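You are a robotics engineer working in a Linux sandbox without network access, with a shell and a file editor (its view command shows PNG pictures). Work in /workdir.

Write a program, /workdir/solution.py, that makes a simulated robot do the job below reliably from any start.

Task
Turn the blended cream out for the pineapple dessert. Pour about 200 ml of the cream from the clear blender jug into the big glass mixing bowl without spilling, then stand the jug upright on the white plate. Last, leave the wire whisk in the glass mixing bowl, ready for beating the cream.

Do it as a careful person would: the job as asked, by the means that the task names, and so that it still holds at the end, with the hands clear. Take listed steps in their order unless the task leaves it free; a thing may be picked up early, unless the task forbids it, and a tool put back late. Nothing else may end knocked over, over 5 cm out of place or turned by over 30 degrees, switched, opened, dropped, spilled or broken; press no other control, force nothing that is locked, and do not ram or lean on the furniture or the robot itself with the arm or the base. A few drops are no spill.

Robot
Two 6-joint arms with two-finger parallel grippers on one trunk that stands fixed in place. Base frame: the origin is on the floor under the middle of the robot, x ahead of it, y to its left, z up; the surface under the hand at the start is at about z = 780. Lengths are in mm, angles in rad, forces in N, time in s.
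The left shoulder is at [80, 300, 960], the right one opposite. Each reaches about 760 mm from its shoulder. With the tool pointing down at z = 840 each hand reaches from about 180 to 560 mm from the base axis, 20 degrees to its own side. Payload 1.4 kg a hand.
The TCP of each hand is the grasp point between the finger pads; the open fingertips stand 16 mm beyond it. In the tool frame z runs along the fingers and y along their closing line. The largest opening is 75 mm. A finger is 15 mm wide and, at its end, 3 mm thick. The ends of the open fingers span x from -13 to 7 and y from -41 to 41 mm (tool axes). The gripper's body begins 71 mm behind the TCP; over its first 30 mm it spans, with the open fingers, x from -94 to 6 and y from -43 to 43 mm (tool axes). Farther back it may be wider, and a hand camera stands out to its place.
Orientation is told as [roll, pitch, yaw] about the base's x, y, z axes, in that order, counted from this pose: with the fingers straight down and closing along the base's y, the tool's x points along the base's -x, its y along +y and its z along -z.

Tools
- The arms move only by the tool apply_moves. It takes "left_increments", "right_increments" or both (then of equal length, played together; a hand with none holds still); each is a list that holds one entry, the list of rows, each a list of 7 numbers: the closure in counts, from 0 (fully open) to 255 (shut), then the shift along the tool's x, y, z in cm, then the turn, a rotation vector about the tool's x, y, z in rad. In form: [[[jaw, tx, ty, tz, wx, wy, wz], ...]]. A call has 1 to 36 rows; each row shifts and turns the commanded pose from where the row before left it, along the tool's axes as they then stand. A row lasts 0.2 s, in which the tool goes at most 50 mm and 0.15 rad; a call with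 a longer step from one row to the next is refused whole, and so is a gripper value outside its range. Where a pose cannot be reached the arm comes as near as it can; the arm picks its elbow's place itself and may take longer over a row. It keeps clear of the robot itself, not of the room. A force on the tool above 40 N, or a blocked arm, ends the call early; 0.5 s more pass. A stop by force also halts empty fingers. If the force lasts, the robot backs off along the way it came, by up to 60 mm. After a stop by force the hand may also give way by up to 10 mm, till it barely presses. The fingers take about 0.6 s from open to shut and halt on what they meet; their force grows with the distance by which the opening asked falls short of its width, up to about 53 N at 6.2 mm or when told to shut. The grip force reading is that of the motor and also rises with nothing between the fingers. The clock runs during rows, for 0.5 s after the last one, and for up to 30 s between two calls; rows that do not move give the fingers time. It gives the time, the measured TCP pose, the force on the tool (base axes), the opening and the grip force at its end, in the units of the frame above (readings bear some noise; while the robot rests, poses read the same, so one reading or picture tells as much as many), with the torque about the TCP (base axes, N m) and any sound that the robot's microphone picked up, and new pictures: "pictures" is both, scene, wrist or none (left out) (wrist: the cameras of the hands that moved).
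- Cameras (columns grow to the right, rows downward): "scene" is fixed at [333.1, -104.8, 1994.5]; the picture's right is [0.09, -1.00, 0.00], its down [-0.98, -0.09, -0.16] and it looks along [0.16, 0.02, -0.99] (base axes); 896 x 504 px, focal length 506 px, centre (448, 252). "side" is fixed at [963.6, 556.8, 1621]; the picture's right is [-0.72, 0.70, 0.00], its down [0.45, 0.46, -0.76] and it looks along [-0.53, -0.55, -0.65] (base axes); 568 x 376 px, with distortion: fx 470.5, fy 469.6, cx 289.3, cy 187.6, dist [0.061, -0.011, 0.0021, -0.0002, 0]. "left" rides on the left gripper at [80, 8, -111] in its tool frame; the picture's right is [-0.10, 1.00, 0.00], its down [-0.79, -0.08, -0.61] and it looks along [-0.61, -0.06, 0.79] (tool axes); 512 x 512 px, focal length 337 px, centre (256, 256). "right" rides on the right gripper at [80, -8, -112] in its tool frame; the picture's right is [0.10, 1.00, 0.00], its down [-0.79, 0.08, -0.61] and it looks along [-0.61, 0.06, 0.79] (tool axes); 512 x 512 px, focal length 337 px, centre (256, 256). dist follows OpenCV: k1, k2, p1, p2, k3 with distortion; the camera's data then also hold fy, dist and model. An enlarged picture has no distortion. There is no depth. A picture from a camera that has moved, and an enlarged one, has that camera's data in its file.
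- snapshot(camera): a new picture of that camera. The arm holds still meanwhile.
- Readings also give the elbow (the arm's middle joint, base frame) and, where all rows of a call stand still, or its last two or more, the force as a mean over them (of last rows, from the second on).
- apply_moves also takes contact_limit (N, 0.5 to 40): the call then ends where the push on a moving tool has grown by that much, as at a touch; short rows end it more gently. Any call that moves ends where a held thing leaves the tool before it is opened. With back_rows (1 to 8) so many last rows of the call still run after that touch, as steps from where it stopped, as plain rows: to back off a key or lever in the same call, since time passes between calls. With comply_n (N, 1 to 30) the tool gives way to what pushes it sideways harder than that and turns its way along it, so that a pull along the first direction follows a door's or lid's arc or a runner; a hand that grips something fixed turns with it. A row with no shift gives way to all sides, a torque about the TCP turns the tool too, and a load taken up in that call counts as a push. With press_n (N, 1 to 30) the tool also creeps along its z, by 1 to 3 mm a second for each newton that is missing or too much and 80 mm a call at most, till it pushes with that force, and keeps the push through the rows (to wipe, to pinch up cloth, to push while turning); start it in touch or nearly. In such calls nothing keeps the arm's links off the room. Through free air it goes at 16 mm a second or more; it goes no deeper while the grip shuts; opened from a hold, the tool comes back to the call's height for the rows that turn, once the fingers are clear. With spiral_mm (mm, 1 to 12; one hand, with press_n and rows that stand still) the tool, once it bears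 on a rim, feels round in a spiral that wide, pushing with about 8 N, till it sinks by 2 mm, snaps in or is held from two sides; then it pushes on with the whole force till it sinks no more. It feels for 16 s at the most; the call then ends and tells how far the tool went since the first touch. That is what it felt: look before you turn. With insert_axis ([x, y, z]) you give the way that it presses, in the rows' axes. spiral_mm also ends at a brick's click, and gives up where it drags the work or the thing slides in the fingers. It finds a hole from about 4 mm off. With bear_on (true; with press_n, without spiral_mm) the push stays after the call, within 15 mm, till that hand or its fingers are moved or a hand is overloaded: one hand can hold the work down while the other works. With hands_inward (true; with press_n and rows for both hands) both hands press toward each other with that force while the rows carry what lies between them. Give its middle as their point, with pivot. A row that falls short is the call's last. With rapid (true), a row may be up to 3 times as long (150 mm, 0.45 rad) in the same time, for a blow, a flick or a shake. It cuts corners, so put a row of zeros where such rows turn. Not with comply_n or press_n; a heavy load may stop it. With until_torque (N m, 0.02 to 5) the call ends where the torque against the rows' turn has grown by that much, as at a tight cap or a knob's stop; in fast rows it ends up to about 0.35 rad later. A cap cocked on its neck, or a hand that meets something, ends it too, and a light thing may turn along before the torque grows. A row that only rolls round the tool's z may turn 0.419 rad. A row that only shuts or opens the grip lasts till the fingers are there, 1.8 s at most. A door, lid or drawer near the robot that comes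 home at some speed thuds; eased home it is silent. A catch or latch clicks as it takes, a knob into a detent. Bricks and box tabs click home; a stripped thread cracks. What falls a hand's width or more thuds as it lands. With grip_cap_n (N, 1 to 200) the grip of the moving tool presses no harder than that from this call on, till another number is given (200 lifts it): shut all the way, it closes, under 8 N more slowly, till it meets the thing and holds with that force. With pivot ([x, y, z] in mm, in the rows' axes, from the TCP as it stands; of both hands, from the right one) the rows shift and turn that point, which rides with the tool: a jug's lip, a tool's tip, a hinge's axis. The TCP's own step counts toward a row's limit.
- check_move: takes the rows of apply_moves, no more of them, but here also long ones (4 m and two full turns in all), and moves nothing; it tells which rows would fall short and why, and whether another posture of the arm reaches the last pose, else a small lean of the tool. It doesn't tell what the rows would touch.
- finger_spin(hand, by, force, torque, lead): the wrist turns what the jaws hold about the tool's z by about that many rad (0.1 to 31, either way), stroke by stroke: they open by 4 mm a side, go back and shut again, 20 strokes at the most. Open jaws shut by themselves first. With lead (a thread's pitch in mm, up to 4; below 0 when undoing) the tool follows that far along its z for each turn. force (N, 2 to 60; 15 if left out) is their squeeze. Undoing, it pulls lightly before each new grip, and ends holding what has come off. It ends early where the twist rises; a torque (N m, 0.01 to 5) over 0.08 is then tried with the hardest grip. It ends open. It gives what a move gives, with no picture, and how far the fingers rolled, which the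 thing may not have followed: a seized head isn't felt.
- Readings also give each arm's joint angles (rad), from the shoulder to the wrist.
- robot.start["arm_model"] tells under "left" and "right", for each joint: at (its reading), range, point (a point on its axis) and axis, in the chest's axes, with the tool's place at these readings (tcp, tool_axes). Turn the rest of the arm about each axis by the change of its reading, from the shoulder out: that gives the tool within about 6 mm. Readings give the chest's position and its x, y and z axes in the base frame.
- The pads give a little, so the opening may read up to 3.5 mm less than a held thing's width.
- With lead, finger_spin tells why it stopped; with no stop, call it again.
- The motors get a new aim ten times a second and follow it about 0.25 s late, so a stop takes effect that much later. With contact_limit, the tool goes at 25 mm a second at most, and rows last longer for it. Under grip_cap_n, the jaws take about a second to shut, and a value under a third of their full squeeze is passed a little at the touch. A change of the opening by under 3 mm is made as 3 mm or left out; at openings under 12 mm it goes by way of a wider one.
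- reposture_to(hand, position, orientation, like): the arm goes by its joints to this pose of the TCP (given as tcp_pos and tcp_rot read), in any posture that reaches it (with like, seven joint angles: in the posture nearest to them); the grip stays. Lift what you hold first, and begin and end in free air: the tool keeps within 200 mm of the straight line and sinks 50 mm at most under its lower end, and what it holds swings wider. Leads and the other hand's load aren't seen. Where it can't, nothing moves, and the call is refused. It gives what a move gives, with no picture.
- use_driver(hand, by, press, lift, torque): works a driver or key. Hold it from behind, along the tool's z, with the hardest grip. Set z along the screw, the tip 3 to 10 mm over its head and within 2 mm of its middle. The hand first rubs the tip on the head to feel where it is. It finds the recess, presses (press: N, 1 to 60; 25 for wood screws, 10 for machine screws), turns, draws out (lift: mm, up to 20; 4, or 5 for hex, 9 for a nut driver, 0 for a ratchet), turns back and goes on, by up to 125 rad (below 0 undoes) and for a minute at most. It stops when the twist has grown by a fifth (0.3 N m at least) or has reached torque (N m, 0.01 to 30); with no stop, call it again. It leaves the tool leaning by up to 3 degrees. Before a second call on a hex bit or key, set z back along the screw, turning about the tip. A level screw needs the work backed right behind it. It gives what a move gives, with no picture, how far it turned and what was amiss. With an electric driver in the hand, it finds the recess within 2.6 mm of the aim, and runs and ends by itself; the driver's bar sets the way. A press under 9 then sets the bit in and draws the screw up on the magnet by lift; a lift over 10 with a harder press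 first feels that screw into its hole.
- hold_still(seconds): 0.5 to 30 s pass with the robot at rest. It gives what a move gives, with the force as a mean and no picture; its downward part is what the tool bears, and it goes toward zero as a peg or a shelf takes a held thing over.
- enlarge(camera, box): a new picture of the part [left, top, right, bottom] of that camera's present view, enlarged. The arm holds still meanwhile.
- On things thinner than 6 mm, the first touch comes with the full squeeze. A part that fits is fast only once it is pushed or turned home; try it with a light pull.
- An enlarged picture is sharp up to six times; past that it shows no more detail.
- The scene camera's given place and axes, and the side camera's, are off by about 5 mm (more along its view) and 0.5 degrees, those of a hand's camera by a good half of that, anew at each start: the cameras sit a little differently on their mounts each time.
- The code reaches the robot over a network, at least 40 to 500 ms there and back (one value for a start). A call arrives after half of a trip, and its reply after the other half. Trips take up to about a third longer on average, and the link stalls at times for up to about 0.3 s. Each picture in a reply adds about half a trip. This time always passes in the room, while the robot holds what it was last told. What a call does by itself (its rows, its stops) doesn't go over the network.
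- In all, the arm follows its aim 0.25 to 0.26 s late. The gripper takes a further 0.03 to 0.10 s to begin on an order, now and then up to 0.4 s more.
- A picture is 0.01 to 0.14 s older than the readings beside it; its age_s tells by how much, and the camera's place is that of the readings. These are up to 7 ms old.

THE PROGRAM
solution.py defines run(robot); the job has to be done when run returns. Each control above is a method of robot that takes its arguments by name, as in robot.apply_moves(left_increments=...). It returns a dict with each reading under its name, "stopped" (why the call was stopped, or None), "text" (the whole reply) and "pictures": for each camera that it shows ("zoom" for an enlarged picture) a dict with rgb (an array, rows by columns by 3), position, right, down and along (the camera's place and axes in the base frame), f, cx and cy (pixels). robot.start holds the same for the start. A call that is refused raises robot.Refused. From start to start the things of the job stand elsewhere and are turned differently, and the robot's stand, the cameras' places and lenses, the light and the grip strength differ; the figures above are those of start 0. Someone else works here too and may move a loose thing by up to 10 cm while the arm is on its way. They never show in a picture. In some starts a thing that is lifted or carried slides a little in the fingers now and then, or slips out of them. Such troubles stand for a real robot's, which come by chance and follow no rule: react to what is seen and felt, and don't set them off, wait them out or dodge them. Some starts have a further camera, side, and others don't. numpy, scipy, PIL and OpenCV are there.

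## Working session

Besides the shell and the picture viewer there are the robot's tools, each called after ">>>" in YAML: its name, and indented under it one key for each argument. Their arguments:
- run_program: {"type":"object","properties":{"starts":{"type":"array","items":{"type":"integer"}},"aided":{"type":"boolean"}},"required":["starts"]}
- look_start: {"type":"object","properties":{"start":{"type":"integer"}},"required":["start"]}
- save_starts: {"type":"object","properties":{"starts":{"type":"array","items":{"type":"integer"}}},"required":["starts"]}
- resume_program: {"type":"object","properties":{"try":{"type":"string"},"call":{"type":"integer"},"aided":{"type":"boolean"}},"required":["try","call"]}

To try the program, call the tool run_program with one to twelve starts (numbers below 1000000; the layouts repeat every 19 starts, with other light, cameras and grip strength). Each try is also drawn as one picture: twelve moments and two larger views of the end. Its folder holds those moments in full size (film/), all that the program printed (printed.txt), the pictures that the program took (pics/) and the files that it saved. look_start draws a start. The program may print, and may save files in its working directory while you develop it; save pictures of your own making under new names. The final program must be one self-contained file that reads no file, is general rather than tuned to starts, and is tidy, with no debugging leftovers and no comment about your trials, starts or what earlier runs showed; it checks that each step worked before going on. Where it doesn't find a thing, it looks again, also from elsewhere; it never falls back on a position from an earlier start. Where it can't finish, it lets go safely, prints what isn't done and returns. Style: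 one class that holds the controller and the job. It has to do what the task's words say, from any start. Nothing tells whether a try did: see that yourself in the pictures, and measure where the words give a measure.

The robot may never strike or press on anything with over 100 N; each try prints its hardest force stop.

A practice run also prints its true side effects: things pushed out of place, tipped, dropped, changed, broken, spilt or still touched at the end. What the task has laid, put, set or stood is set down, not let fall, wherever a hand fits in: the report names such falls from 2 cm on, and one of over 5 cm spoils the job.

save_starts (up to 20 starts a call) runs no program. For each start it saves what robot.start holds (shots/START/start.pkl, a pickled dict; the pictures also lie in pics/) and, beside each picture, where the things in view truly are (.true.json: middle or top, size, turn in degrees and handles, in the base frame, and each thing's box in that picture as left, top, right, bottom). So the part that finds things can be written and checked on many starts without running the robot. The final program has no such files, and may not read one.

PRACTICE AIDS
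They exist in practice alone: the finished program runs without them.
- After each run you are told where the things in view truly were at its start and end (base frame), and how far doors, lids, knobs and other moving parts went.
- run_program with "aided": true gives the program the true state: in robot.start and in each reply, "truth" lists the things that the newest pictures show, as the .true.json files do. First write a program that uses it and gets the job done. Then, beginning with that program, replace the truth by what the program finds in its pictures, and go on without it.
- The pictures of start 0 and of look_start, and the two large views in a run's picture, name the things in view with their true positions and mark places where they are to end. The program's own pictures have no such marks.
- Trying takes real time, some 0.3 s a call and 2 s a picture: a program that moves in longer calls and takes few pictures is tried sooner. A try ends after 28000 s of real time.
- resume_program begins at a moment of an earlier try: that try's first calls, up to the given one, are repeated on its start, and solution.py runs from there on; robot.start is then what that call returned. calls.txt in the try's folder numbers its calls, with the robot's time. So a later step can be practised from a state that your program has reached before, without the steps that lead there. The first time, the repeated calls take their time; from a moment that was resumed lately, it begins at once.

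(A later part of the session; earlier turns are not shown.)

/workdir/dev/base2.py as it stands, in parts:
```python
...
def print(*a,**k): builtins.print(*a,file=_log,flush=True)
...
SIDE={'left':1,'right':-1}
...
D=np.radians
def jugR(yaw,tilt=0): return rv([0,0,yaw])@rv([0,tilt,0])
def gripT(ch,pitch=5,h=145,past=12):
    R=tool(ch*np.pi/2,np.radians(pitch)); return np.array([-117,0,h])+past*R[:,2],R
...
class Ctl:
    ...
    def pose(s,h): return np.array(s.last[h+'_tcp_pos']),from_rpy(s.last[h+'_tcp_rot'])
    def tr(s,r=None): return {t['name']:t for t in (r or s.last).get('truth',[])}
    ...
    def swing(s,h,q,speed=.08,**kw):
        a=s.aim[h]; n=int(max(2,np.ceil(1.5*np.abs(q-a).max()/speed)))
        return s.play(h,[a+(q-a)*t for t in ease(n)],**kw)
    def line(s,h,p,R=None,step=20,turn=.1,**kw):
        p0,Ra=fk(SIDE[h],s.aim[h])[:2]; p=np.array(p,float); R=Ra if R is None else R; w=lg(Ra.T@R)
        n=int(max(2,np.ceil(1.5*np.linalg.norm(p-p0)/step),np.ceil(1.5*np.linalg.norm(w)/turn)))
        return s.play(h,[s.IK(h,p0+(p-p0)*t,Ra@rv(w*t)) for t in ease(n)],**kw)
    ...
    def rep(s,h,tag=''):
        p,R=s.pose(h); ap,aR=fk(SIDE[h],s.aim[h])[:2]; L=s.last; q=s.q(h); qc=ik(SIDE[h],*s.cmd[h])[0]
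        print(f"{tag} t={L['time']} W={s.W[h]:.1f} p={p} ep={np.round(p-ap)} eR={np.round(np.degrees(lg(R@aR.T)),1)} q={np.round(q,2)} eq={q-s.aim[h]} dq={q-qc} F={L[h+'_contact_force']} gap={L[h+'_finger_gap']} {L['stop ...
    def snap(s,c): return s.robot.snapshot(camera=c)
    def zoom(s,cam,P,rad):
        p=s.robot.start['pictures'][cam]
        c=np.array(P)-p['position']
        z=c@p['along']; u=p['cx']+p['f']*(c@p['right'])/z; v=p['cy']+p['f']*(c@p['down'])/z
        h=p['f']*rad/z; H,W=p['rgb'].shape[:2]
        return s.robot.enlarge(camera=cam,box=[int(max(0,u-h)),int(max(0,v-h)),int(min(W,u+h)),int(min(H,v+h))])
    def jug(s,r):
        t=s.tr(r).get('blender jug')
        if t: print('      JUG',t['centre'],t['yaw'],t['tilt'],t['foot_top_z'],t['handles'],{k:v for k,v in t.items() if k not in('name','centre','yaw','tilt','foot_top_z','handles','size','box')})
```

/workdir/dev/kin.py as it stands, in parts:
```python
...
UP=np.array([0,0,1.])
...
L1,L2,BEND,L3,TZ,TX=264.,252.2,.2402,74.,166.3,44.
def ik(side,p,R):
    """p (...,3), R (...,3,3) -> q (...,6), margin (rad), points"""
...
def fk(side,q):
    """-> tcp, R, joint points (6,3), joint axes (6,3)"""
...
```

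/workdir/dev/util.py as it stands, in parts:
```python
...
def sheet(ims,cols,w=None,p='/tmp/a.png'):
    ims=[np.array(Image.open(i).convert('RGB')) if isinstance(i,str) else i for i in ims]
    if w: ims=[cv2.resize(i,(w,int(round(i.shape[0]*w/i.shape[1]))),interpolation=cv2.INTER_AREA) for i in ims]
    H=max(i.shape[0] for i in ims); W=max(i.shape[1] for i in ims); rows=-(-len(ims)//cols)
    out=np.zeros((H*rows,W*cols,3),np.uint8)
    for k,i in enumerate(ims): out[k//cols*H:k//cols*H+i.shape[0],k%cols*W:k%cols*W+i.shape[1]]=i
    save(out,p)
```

View /tmp/a.png

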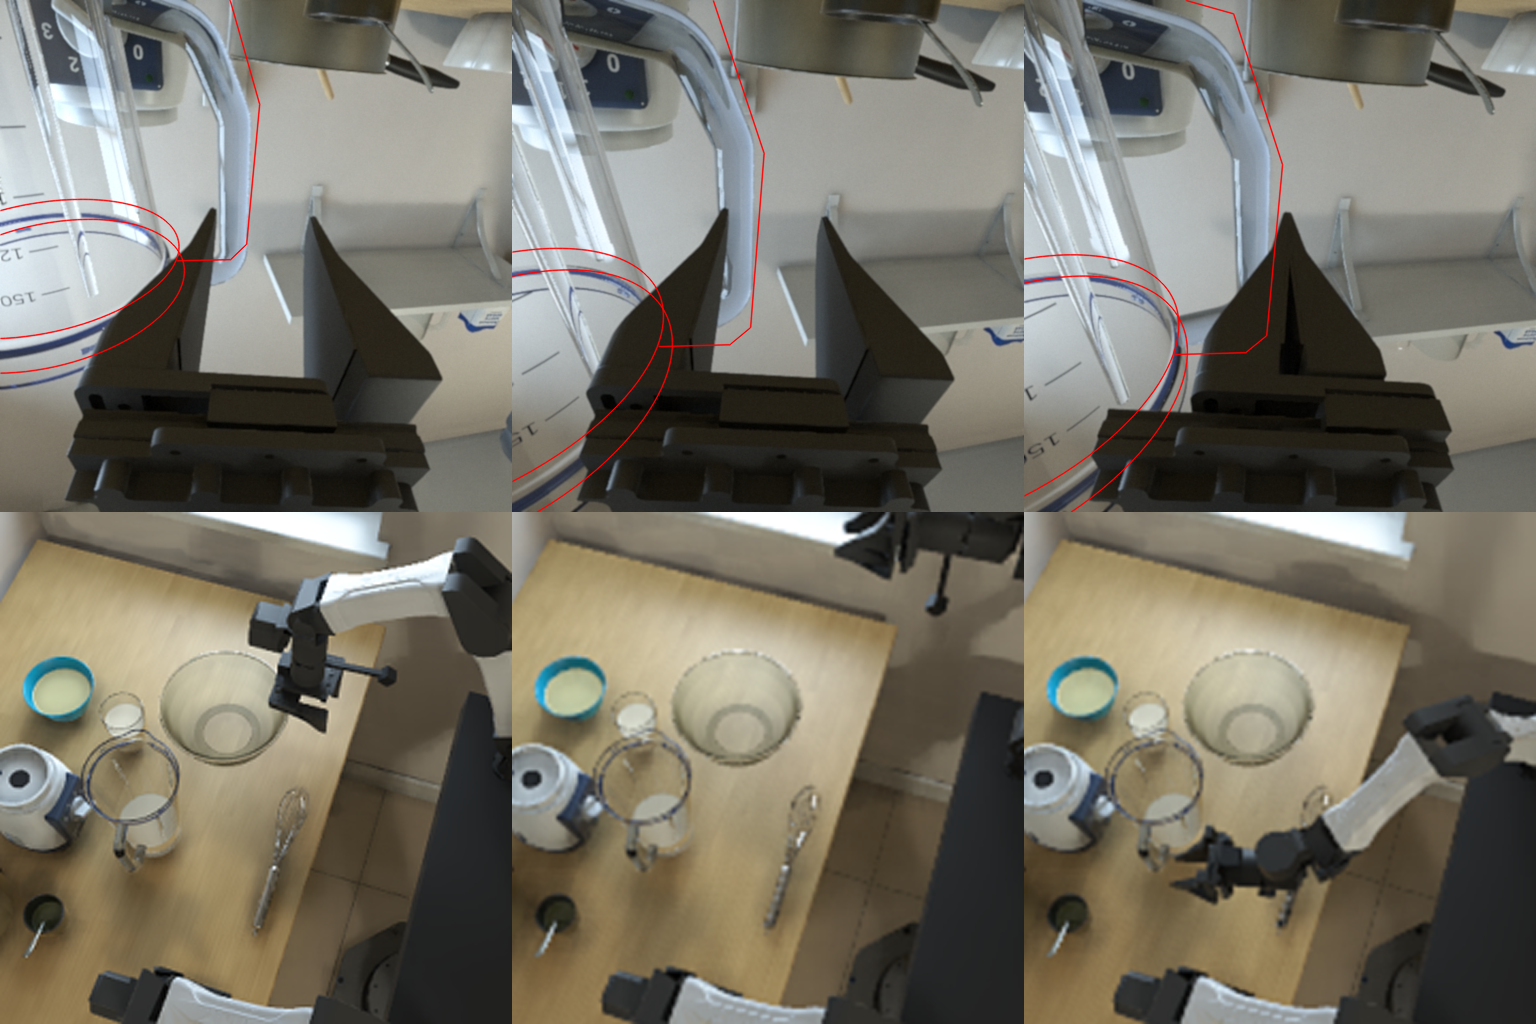

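```bash
cd /workdir/dev; cat > geo.py <<'E'
def fkv(side,Q):
    """Vectorised: joints (...,6) -> tcp, R, joint points (...,6,3), joint axes (...,6,3)."""
    q1,q2,q3,q4,q5,q6=np.moveaxis(np.asarray(Q,float)[...,None],-2,0)
    e=np.concatenate([np.cos(q1),np.sin(q1),0*q1],-1); n=np.cross(UP,e)
    d=lambda a: np.sin(a)*e+np.cos(a)*UP
    b=np.array([60.,300.*side,960.])+0*e; p2=b+20*e; p3=p2+L1*d(q2); p4=p3+L2*d(q2+q3-BEND); phi=q2+q3+q4
    W=p4+L3*d(phi); a5=d(phi+np.pi/2); z=d(phi)*np.cos(q5)+n*np.sin(q5); x=a5*np.cos(q6)+np.cross(z,a5)*np.sin(q6)
    return W+TZ*z+TX*x,np.stack([x,np.cross(z,x),z],-1),np.stack([b,p2,p3,p4,W,W],-2),np.stack([UP+0*e,n,n,n,-a5,z],-2)
def balls(side,Q,gap=40):
    g=gap/2
    H=np.array([[x,s*y,z,r] for x,y,z,r in ((-3,g+2,8,9),(-10,g+5,-12,16),(-20,g+9,-38,22),(-22,g+14,-58,22),(-66,g+14,-58,22),(-20,30,-85,28),(-68,30,-85,28)) for s in (1,-1)]
      +[[-44,0,-125,36],[-44,0,-166,45],[-95,0,-166,35],[80,8*side,-114,20],[35,0,-115,14]],float)
    p,R,P,A=fkv(side,Q)
    hand=p[...,None,:]+np.einsum('...ij,kj->...ki',R,H[:,:3])
    t=np.linspace(0,1,5)[1:,None]
    arm=np.concatenate([P[...,k,None,:]*(1-t)+P[...,k+1,None,:]*t for k in (1,2)],-2)
    return np.concatenate([hand,arm],-2),np.r_[H[:,3],40,40,40,50,38,38,38,45]
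def clearance(C,r,cyl):
    """cyl rows: x,y,radius,top"""
    cyl=np.array(cyl,float)
    a=np.hypot(C[...,None,0]-cyl[:,0],C[...,None,1]-cyl[:,1])-cyl[:,2]; b=C[...,None,2]-cyl[:,3]
    d=np.where((a>0)&(b>0),np.hypot(a,b),np.maximum(a,b)).min(-1)
    return (np.minimum(d,C[...,2]-780)-r).min(-1)
PARK=np.array([0,-.35,1.45,1.45,0,0]); HIGH=np.array([0,-.4,1.5,.5,0,0])
E
cat > mk.sh <<'E'
#!/bin/bash
cd /workdir/dev; (sed '/^if __name__/,$d' kin.py; cat geo.py base2.py "$@") > ../solution.py
E
cat > e15.py <<'E'
def run(robot):
    c=Ctl(robot)
    for h in SIDE:
        c.line(h,c.pose(h)[0]+[-40,0,70],jaw=120,step=45); c.swing(h,PARK,speed=.13); c.rep(h,'park')
    T={}
    for cam in ('scene','side'): T.update(c.tr(c.snap(cam)))
    for name,rad in (('blender jug',165),('glass mixing bowl',150),('side plate',130),('whisk',170)):
        if name in T: c.zoom('scene',T[name]['centre'],rad)
    c.zoom('side',T['blender jug']['centre'],165)
    for h in SIDE:
        c.swing(h,PARK+[-.4*SIDE[h],0,0,0,0,0],speed=.13); c.snap(h); c.swing(h,PARK,speed=.13)
    j=T['blender jug']; y=D(j['yaw']); Rj=jugR(y); ax=np.array([*j['centre'][:2],780])+Rj@[12,0,0]
    b=T['glass mixing bowl']['centre']; w=T.get('whisk')
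    cyl=[[*ax[:2],78,1001],[*(ax+Rj@[-105,0,0])[:2],16,990],[*b[:2],116,881]]
    for h,ch in (('right',1),('left',-1),('left',1),('right',-1)):
        G=gripT(ch,h=140); G[0][0]=-114; R=Rj@G[1]; t=R[:,2]; g=ax+Rj@G[0]
        P=np.array([g-d*t+z*UP for d,z in ((0,0),(75,0),(130,0),(130,100),(130,220))])
        Q,m=ik(SIDE[h],P,np.broadcast_to(R,(5,3,3))); cl=clearance(*balls(SIDE[h],Q),cyl)
        print(h,ch,m,cl,Q[0])
        if m.min()>.03 and cl[1:].min()>15:
            c.swing(h,HIGH,speed=.13); c.swing(h,Q[4],speed=.13); c.line(h,P[2],step=40); c.rep(h,'far'); c.jug(c.snap(h))
            c.line(h,P[1]); c.rep(h,'near'); c.jug(c.snap(h)); c.zoom('scene',j['centre'],165)
            c.line(h,P[2],step=40); c.line(h,P[4],step=40); c.swing(h,HIGH,speed=.13); c.swing(h,PARK,speed=.13)
E
./mk.sh e15.py; python - <<'E'
exec(open('kin.py').read().split("if __name__")[0]); exec(open('geo.py').read())
q=np.array([.3,.2,1.2,.4,.5,.6])
for a,b in zip(fk(1,q),fkv(1,q)): print(abs(a-b).max())
print(fkv(1,PARK)[0],fkv(1,HIGH)[0],balls(1,np.array([PARK,HIGH]))[0].shape)
E
```

```text
2.2737367544323206e-13
1.1102230246251565e-16
0.0
0.0
[ 278.05900216  300.         1148.57739987] [ 407.20129705  300.         1316.74517043] (2, 27, 3)
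```

>>> run_program:
  starts: [0,1,2,3,4,5,6,7,8,9,10,11]
  aided: true

```text
start 0: the program ran to its end; ended at 37 s after 28 calls; force stops 0; side effects: none; picture: runs/021_start0/film.png
truly, at the start (base frame, mm): blender jug middle [615.0, -49.0, 891.0], turned -38.0 degrees; glass mixing bowl middle [581.0, -351.0, 830.0], turned 175.0 degrees; side plate middle [468.0, 302.0, 790.0], turned 151.0 degrees; whisk middle [372.0, -78.0, 807.0], turned -91.0 degrees; filler cap middle [715.0, 450.0, 801.0], turned -70.0 degrees; blender lid middle [715.0, 450.0, 792.0], turned -70.0 degrees; drinking glass middle [758.0, -240.0, 826.0], turned -90.0 degrees; teaspoon middle [742.0, 174.0, 834.0], turned -75.0 degrees; small black cup middle [748.0, 145.0, 808.0], turned -90.0 degrees; blender speed dial middle [757.0, -41.0, 857.0], turned to 0.0 degrees (shut 0.0, open 135.0); pulse button middle [763.0, -46.0, 818.0], slid to -0.0 (shut 0.0, open 3.0)
truly, at the end (base frame, mm): blender jug middle [615.0, -49.0, 891.0], turned -38.0 degrees; glass mixing bowl middle [581.0, -351.0, 830.0], turned 175.0 degrees; side plate middle [468.0, 302.0, 790.0], turned 151.0 degrees; whisk middle [372.0, -78.0, 807.0], turned -91.0 degrees
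truly, parts that move: blender speed dial turns from 0 (shut) to 135 (open) degrees: 0 at the start, 0 to 0 on the way, 0 at the end; pulse button slides from 0 (shut) to 3 (open) mm: -0 at the start, -0 to -0 on the way, -0 at the end

start 1: the program ran to its end; ended at 15 s after 17 calls; force stops 0; side effects: none; picture: runs/021_start1/film.png
truly, at the start (base frame, mm): blender jug middle [624.0, -42.0, 891.0], turned -5.0 degrees; glass mixing bowl middle [563.0, -398.0, 830.0], turned -176.0 degrees; side plate middle [494.0, 236.0, 790.0], turned -89.0 degrees; whisk middle [446.0, -65.0, 807.0], turned 89.0 degrees; filler cap middle [765.0, 450.0, 801.0], turned -70.0 degrees; blender lid middle [765.0, 450.0, 792.0], turned -70.0 degrees; drinking glass middle [808.0, -240.0, 826.0], turned -90.0 degrees; teaspoon middle [792.0, 174.0, 834.0], turned -75.0 degrees; small black cup middle [798.0, 145.0, 808.0], turned -90.0 degrees
truly, at the end (base frame, mm): blender jug middle [624.0, -42.0, 891.0], turned -5.0 degrees; glass mixing bowl middle [563.0, -398.0, 830.0], turned -176.0 degrees; side plate middle [494.0, 236.0, 790.0], turned -89.0 degrees; whisk middle [446.0, -65.0, 807.0], turned 89.0 degrees

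start 2: the program ran to its end; ended at 34 s after 28 calls; force stops 0; side effects: none; picture: runs/021_start2/film.png
truly, at the start (base frame, mm): blender jug middle [688.0, -39.0, 891.0], turned 9.0 degrees; glass mixing bowl middle [620.0, -270.0, 830.0], turned -90.0 degrees; side plate middle [570.0, 210.0, 790.0], turned -90.0 degrees; whisk middle [460.0, -80.0, 807.0], turned -90.0 degrees; filler cap middle [765.0, 450.0, 801.0], turned -70.0 degrees; blender lid middle [765.0, 450.0, 792.0], turned -70.0 degrees; drinking glass middle [808.0, -240.0, 826.0], turned -90.0 degrees; teaspoon middle [792.0, 174.0, 834.0], turned -75.0 degrees; small black cup middle [798.0, 145.0, 808.0], turned -90.0 degrees
truly, at the end (base frame, mm): blender jug middle [688.0, -39.0, 891.0], turned 9.0 degrees; glass mixing bowl middle [620.0, -270.0, 830.0], turned -90.0 degrees; side plate middle [570.0, 210.0, 790.0], turned -90.0 degrees; whisk middle [460.0, -80.0, 807.0], turned -90.0 degrees
truly, parts that move: blender speed dial turns from 0 (shut) to 135 (open) degrees: 0 at the start, 0 to 0 on the way, 0 at the end; jug safety pin slides from 0 (shut) to 5 (open) mm: -0 at the start, -0 to -0 on the way, -0 at the end

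start 3: the program ran to its end; ended at 42 s after 28 calls; force stops 0; side effects: none; picture: runs/021_start3/film.png
truly, at the start (base frame, mm): blender jug middle [618.0, -21.0, 891.0], turned -1.0 degrees; glass mixing bowl middle [627.0, -265.0, 830.0], turned -2.0 degrees; side plate middle [533.0, 309.0, 790.0], turned -178.0 degrees; whisk middle [441.0, -139.0, 807.0], turned -98.0 degrees; filler cap middle [765.0, 450.0, 801.0], turned -70.0 degrees; blender lid middle [765.0, 450.0, 792.0], turned -70.0 degrees; drinking glass middle [808.0, -240.0, 826.0], turned -90.0 degrees; teaspoon middle [792.0, 174.0, 834.0], turned -75.0 degrees; small black cup middle [798.0, 145.0, 808.0], turned -90.0 degrees
truly, at the end (base frame, mm): blender jug middle [618.0, -21.0, 891.0], turned -1.0 degrees; glass mixing bowl middle [627.0, -265.0, 830.0], turned -2.0 degrees; side plate middle [533.0, 309.0, 790.0], turned -178.0 degrees; whisk middle [441.0, -139.0, 807.0], turned -98.0 degrees
truly, parts that move: blender speed dial turns from 0 (shut) to 135 (open) degrees: 0 at the start, 0 to 0 on the way, 0 at the end; pulse button slides from 0 (shut) to 3 (open) mm: -0 at the start, -0 to -0 on the way, -0 at the end

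start 4: the program ran to its end; ended at 59 s after 39 calls; force stops 0; side effects: none; picture: runs/021_start4/film.png
truly, at the start (base frame, mm): blender jug middle [624.0, -20.0, 891.0], turned 76.0 degrees; glass mixing bowl middle [550.0, -405.0, 830.0], turned 15.0 degrees; side plate middle [482.0, 248.0, 790.0], turned -104.0 degrees; whisk middle [410.0, -80.0, 807.0], turned -90.0 degrees; filler cap middle [715.0, 450.0, 801.0], turned -70.0 degrees; blender lid middle [715.0, 450.0, 792.0], turned -70.0 degrees; drinking glass middle [758.0, -240.0, 826.0], turned -90.0 degrees; teaspoon middle [742.0, 174.0, 834.0], turned -75.0 degrees; small black cup middle [748.0, 145.0, 808.0], turned -90.0 degrees; blender speed dial middle [757.0, -41.0, 857.0], turned to 0.0 degrees (shut 0.0, open 135.0)
truly, at the end (base frame, mm): blender jug middle [624.0, -20.0, 891.0], turned 76.0 degrees; glass mixing bowl middle [550.0, -405.0, 830.0], turned 15.0 degrees; side plate middle [482.0, 248.0, 790.0], turned -104.0 degrees; whisk middle [410.0, -80.0, 807.0], turned -90.0 degrees
truly, parts that move: blender speed dial turns from 0 (shut) to 135 (open) degrees: 0 at the start, 0 to 0 on the way, 0 at the end; pulse button slides from 0 (shut) to 3 (open) mm: -0 at the start, -0 to -0 on the way, -0 at the end; jug safety pin slides from 0 (shut) to 5 (open) mm: -0 at the start, -0 to -0 on the way, -0 at the end

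start 5: the program ran to its end; ended at 71 s after 39 calls; force stops 0; side effects: none; picture: runs/021_start5/film.png
truly, at the start (base frame, mm): blender jug middle [638.0, 4.0, 891.0], turned -79.0 degrees; glass mixing bowl middle [583.0, -256.0, 830.0], turned 177.0 degrees; side plate middle [457.0, 320.0, 790.0], turned -130.0 degrees; whisk middle [410.0, -30.0, 807.0], turned -90.0 degrees; teaspoon middle [742.0, 224.0, 834.0], turned -75.0 degrees; small black cup middle [748.0, 195.0, 808.0], turned -90.0 degrees; filler cap middle [715.0, 500.0, 801.0], turned -70.0 degrees; drinking glass middle [758.0, -190.0, 826.0], turned -90.0 degrees; blender lid middle [715.0, 500.0, 792.0], turned -70.0 degrees
truly, at the end (base frame, mm): blender jug middle [638.0, 4.0, 891.0], turned -79.0 degrees; glass mixing bowl middle [583.0, -256.0, 830.0], turned 177.0 degrees; side plate middle [457.0, 320.0, 790.0], turned -130.0 degrees; whisk middle [410.0, -30.0, 807.0], turned -90.0 degrees
truly, parts that move: blender speed dial turns from 0 (shut) to 135 (open) degrees: 0 at the start, 0 to 0 on the way, 0 at the end; pulse button slides from 0 (shut) to 3 (open) mm: -0 at the start, -0 to -0 on the way, -0 at the end; jug safety pin slides from 0 (shut) to 5 (open) mm: -0 at the start, -0 to -0 on the way, -0 at the end

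start 6: the program ran to its end; ended at 58 s after 39 calls; force stops 0; side effects: none; picture: runs/021_start6/film.png
truly, at the start (base frame, mm): blender jug middle [590.0, -31.0, 891.0], turned -66.0 degrees; glass mixing bowl middle [530.0, -377.0, 830.0], turned 166.0 degrees; side plate middle [481.0, 249.0, 790.0], turned 165.0 degrees; whisk middle [410.0, -80.0, 807.0], turned -90.0 degrees; filler cap middle [715.0, 450.0, 801.0], turned -70.0 degrees; blender lid middle [715.0, 450.0, 792.0], turned -70.0 degrees; drinking glass middle [758.0, -240.0, 826.0], turned -90.0 degrees; teaspoon middle [742.0, 174.0, 834.0], turned -75.0 degrees; small black cup middle [748.0, 145.0, 808.0], turned -90.0 degrees; blender speed dial middle [757.0, -41.0, 857.0], turned to 0.0 degrees (shut 0.0, open 135.0)
truly, at the end (base frame, mm): blender jug middle [590.0, -31.0, 891.0], turned -66.0 degrees; glass mixing bowl middle [530.0, -377.0, 830.0], turned 166.0 degrees; side plate middle [481.0, 249.0, 790.0], turned 165.0 degrees; whisk middle [410.0, -80.0, 807.0], turned -90.0 degrees
truly, parts that move: blender speed dial turns from 0 (shut) to 135 (open) degrees: 0 at the start, 0 to 0 on the way, 0 at the end

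start 7: the program ran to its end; ended at 22 s after 17 calls; force stops 0; side effects: none; picture: runs/021_start7/film.png
truly, at the start (base frame, mm): blender jug middle [649.0, 1.0, 891.0], turned -175.0 degrees; glass mixing bowl middle [629.0, -253.0, 830.0], turned 1.0 degrees; side plate middle [629.0, 239.0, 790.0], turned -169.0 degrees; whisk middle [445.0, -45.0, 807.0], turned 83.0 degrees; teaspoon middle [792.0, 224.0, 834.0], turned -75.0 degrees; small black cup middle [798.0, 195.0, 808.0], turned -90.0 degrees; filler cap middle [765.0, 500.0, 801.0], turned -70.0 degrees; blender lid middle [765.0, 500.0, 792.0], turned -70.0 degrees; drinking glass middle [808.0, -190.0, 826.0], turned -90.0 degrees
truly, at the end (base frame, mm): blender jug middle [649.0, 1.0, 891.0], turned -175.0 degrees; glass mixing bowl middle [629.0, -253.0, 830.0], turned 1.0 degrees; side plate middle [629.0, 239.0, 790.0], turned -169.0 degrees; whisk middle [445.0, -45.0, 807.0], turned 83.0 degrees

start 8: the program ran to its end; ended at 14 s after 17 calls; force stops 0; side effects: none; picture: runs/021_start8/film.png
truly, at the start (base frame, mm): blender jug middle [671.0, 76.0, 891.0], turned -19.0 degrees; glass mixing bowl middle [620.0, -170.0, 830.0], turned -90.0 degrees; side plate middle [502.0, 357.0, 790.0], turned 161.0 degrees; whisk middle [447.0, 8.0, 807.0], turned 83.0 degrees; teaspoon middle [792.0, 274.0, 834.0], turned -75.0 degrees; small black cup middle [798.0, 245.0, 808.0], turned -90.0 degrees; drinking glass middle [808.0, -140.0, 826.0], turned -90.0 degrees
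truly, at the end (base frame, mm): blender jug middle [671.0, 76.0, 891.0], turned -19.0 degrees; glass mixing bowl middle [620.0, -170.0, 830.0], turned -90.0 degrees; side plate middle [502.0, 357.0, 790.0], turned 161.0 degrees; whisk middle [447.0, 8.0, 807.0], turned 83.0 degrees

start 9: the program ran to its end; ended at 35 s after 28 calls; force stops 0; side effects: none; picture: runs/021_start9/film.png
truly, at the start (base frame, mm): blender jug middle [676.0, -22.0, 891.0], turned 100.0 degrees; glass mixing bowl middle [608.0, -345.0, 830.0], turned 85.0 degrees; side plate middle [518.0, 316.0, 790.0], turned 180.0 degrees; whisk middle [483.0, 53.0, 807.0], turned -106.0 degrees; teaspoon middle [792.0, 224.0, 834.0], turned -75.0 degrees; small black cup middle [798.0, 195.0, 808.0], turned -90.0 degrees; filler cap middle [765.0, 500.0, 801.0], turned -70.0 degrees; blender lid middle [765.0, 500.0, 792.0], turned -70.0 degrees; drinking glass middle [808.0, -190.0, 826.0], turned -90.0 degrees
truly, at the end (base frame, mm): blender jug middle [676.0, -22.0, 891.0], turned 100.0 degrees; glass mixing bowl middle [608.0, -345.0, 830.0], turned 85.0 degrees; side plate middle [518.0, 316.0, 790.0], turned 180.0 degrees; whisk middle [483.0, 53.0, 807.0], turned -106.0 degrees
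truly, parts that move: blender speed dial turns from 0 (shut) to 135 (open) degrees: 0 at the start, 0 to 0 on the way, 0 at the end; pulse button slides from 0 (shut) to 3 (open) mm: -0 at the start, -0 to -0 on the way, -0 at the end; jug safety pin slides from 0 (shut) to 5 (open) mm: -0 at the start, -0 to -0 on the way, -0 at the end

start 10: the program ran to its end; ended at 32 s after 28 calls; force stops 0; side effects: none; picture: runs/021_start10/film.png
truly, at the start (base frame, mm): blender jug middle [609.0, 102.0, 891.0], turned -100.0 degrees; glass mixing bowl middle [570.0, -170.0, 830.0], turned -90.0 degrees; side plate middle [459.0, 363.0, 790.0], turned -168.0 degrees; whisk middle [392.0, -41.0, 807.0], turned -90.0 degrees; teaspoon middle [742.0, 274.0, 834.0], turned -75.0 degrees; small black cup middle [748.0, 245.0, 808.0], turned -90.0 degrees; drinking glass middle [758.0, -140.0, 826.0], turned -90.0 degrees; filler cap middle [715.0, 550.0, 801.0], turned -70.0 degrees; blender lid middle [715.0, 550.0, 792.0], turned -70.0 degrees; blender speed dial middle [757.0, 59.0, 857.0], turned to 0.0 degrees (shut 0.0, open 135.0); pulse button middle [763.0, 54.0, 818.0], slid to -0.0 (shut 0.0, open 3.0)
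truly, at the end (base frame, mm): blender jug middle [609.0, 102.0, 891.0], turned -100.0 degrees; glass mixing bowl middle [570.0, -170.0, 830.0], turned -90.0 degrees; side plate middle [459.0, 363.0, 790.0], turned -168.0 degrees; whisk middle [392.0, -41.0, 807.0], turned -90.0 degrees
truly, parts that move: blender speed dial turns from 0 (shut) to 135 (open) degrees: 0 at the start, 0 to 0 on the way, 0 at the end; pulse button slides from 0 (shut) to 3 (open) mm: -0 at the start, -0 to -0 on the way, -0 at the end

start 11: the program ran to its end; ended at 20 s after 17 calls; force stops 0; side effects: none; picture: runs/021_start11/film.png
truly, at the start (base frame, mm): blender jug middle [680.0, 70.0, 891.0], turned 175.0 degrees; glass mixing bowl middle [620.0, -170.0, 830.0], turned -90.0 degrees; side plate middle [494.0, 347.0, 790.0], turned -74.0 degrees; whisk middle [460.0, 20.0, 807.0], turned -90.0 degrees; teaspoon middle [792.0, 274.0, 834.0], turned -75.0 degrees; small black cup middle [798.0, 245.0, 808.0], turned -90.0 degrees; drinking glass middle [808.0, -140.0, 826.0], turned -90.0 degrees
truly, at the end (base frame, mm): blender jug middle [680.0, 70.0, 891.0], turned 175.0 degrees; glass mixing bowl middle [620.0, -170.0, 830.0], turned -90.0 degrees; side plate middle [494.0, 347.0, 790.0], turned -74.0 degrees; whisk middle [460.0, 20.0, 807.0], turned -90.0 degrees
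```

```bash
cd /workdir/dev; for i in 0 1 2 3 8 9 10; do echo s$i; grep -E '^(left|right)' ../runs/021_start$i/log.txt | cut -c1-150 | awk '{print}' | head -2; done; ls ../runs/021_start3/pics/*.png | xargs -n1 basename | tr '\n' ' '; python -c "
from util import *
import glob
fs=sorted(glob.glob('../runs/021_start3/pics/*.png'))[4:]
ims=[np.array(Image.open(f).convert('RGB')) for f in fs]
ims=[cv2.resize(i,(int(i.shape[1]*330/i.shape[0]),330),interpolation=cv2.INTER_AREA) for i in ims]
sheet(ims[:12],3)"
```

```text
s0
right 1 [0.577 0.457 0.399 0.734 0.931] [-15.976  19.946  55.881  63.156 155.878] [ 0.473  0.664  1.961 -0.959  0.433 -0.04 ]
left -1 [-1.28  -1.601 -1.88  -2.007 -2.336] [ 42.345  46.872  49.683 118.639 162.259] [-0.288  1.517  0.24   2.72  -1.186  2.924]
s1
right 1 [0.319 0.169 0.072 0.072 0.072] [-15.976  19.946   1.776  62.452 155.878] [ 0.256  0.737  1.758 -0.671  1.217 -0.239]
left -1 [ 0.26   0.127  0.056  0.056 -0.355] [-15.976  19.946  55.881  63.156 147.422] [-0.369  0.876  1.475 -0.475 -1.276  0.293]
s2
right 1 [-0.163 -0.896 -1.065 -1.235 -1.63 ] [-31.405 -45.256 -41.579  29.195 114.61 ] [ 0.174  1.401  0.24   1.305  1.482 -1.375]
left -1 [0.518 0.395 0.296 0.296 0.296] [-15.976  19.946  55.881  63.156 155.878] [-0.39   1.016  1.243 -0.522 -1.018  0.142]
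s3
right 1 [ 0.276  0.131  0.055  0.055 -0.222] [-15.976 -12.853 -28.591  59.525 153.295] [ 0.281  0.756  1.711 -0.607  1.26  -0.276]
left -1 [0.312 0.17  0.076 0.076 0.076] [-15.976  19.946  55.881  63.156 155.878] [-0.354  0.811  1.615 -0.596 -1.224  0.244]
s8
right 1 [0.718 0.72  0.632 0.632 0.632] [-15.976   6.077  -9.642  60.196 155.878] [ 0.521  0.992  1.308 -0.614  0.715 -0.076]
left -1 [-1.088 -1.251 -1.477 -1.616 -1.966] [ 35.842  47.676  50.927 108.646 155.461] [-0.087  1.502  0.24   2.624 -1.311  2.806]
s9
right 1 [-3.452 -4.199 -4.747 -4.832 -5.064] [ 39.676  42.147  43.721  69.689 103.198] [ 0.255  1.543  0.24   2.841  0.08  -3.135]
left -1 [-0.526 -0.11   0.152 -0.03  -0.478] [-37.547  15.337  55.881  62.254 134.295] [-0.745  1.522  0.24  -0.048  0.915 -0.114]
s10
right 1 [-0.663 -0.354 -0.182 -0.364 -0.801] [-51.398   3.323  50.057  50.742 119.094] [ 0.9    1.518  0.24  -0.006 -1.068  0.16 ]
left -1 [-2.628 -3.377 -3.926 -4.019 -4.271] [-21.026 -20.977 -20.939   9.427  65.137] [-0.171  1.54   0.24   2.845  0.003 -3.141]
000_left.png 000_right.png 000_scene.png 000_side.png 006_scene.png 007_side.png 008_zoom.png 009_zoom.png 010_zoom.png 011_zoom.png 012_zoom.png 014_left.png 018_right.png 025_left.png 027_left.png 028_zoom.png 
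```

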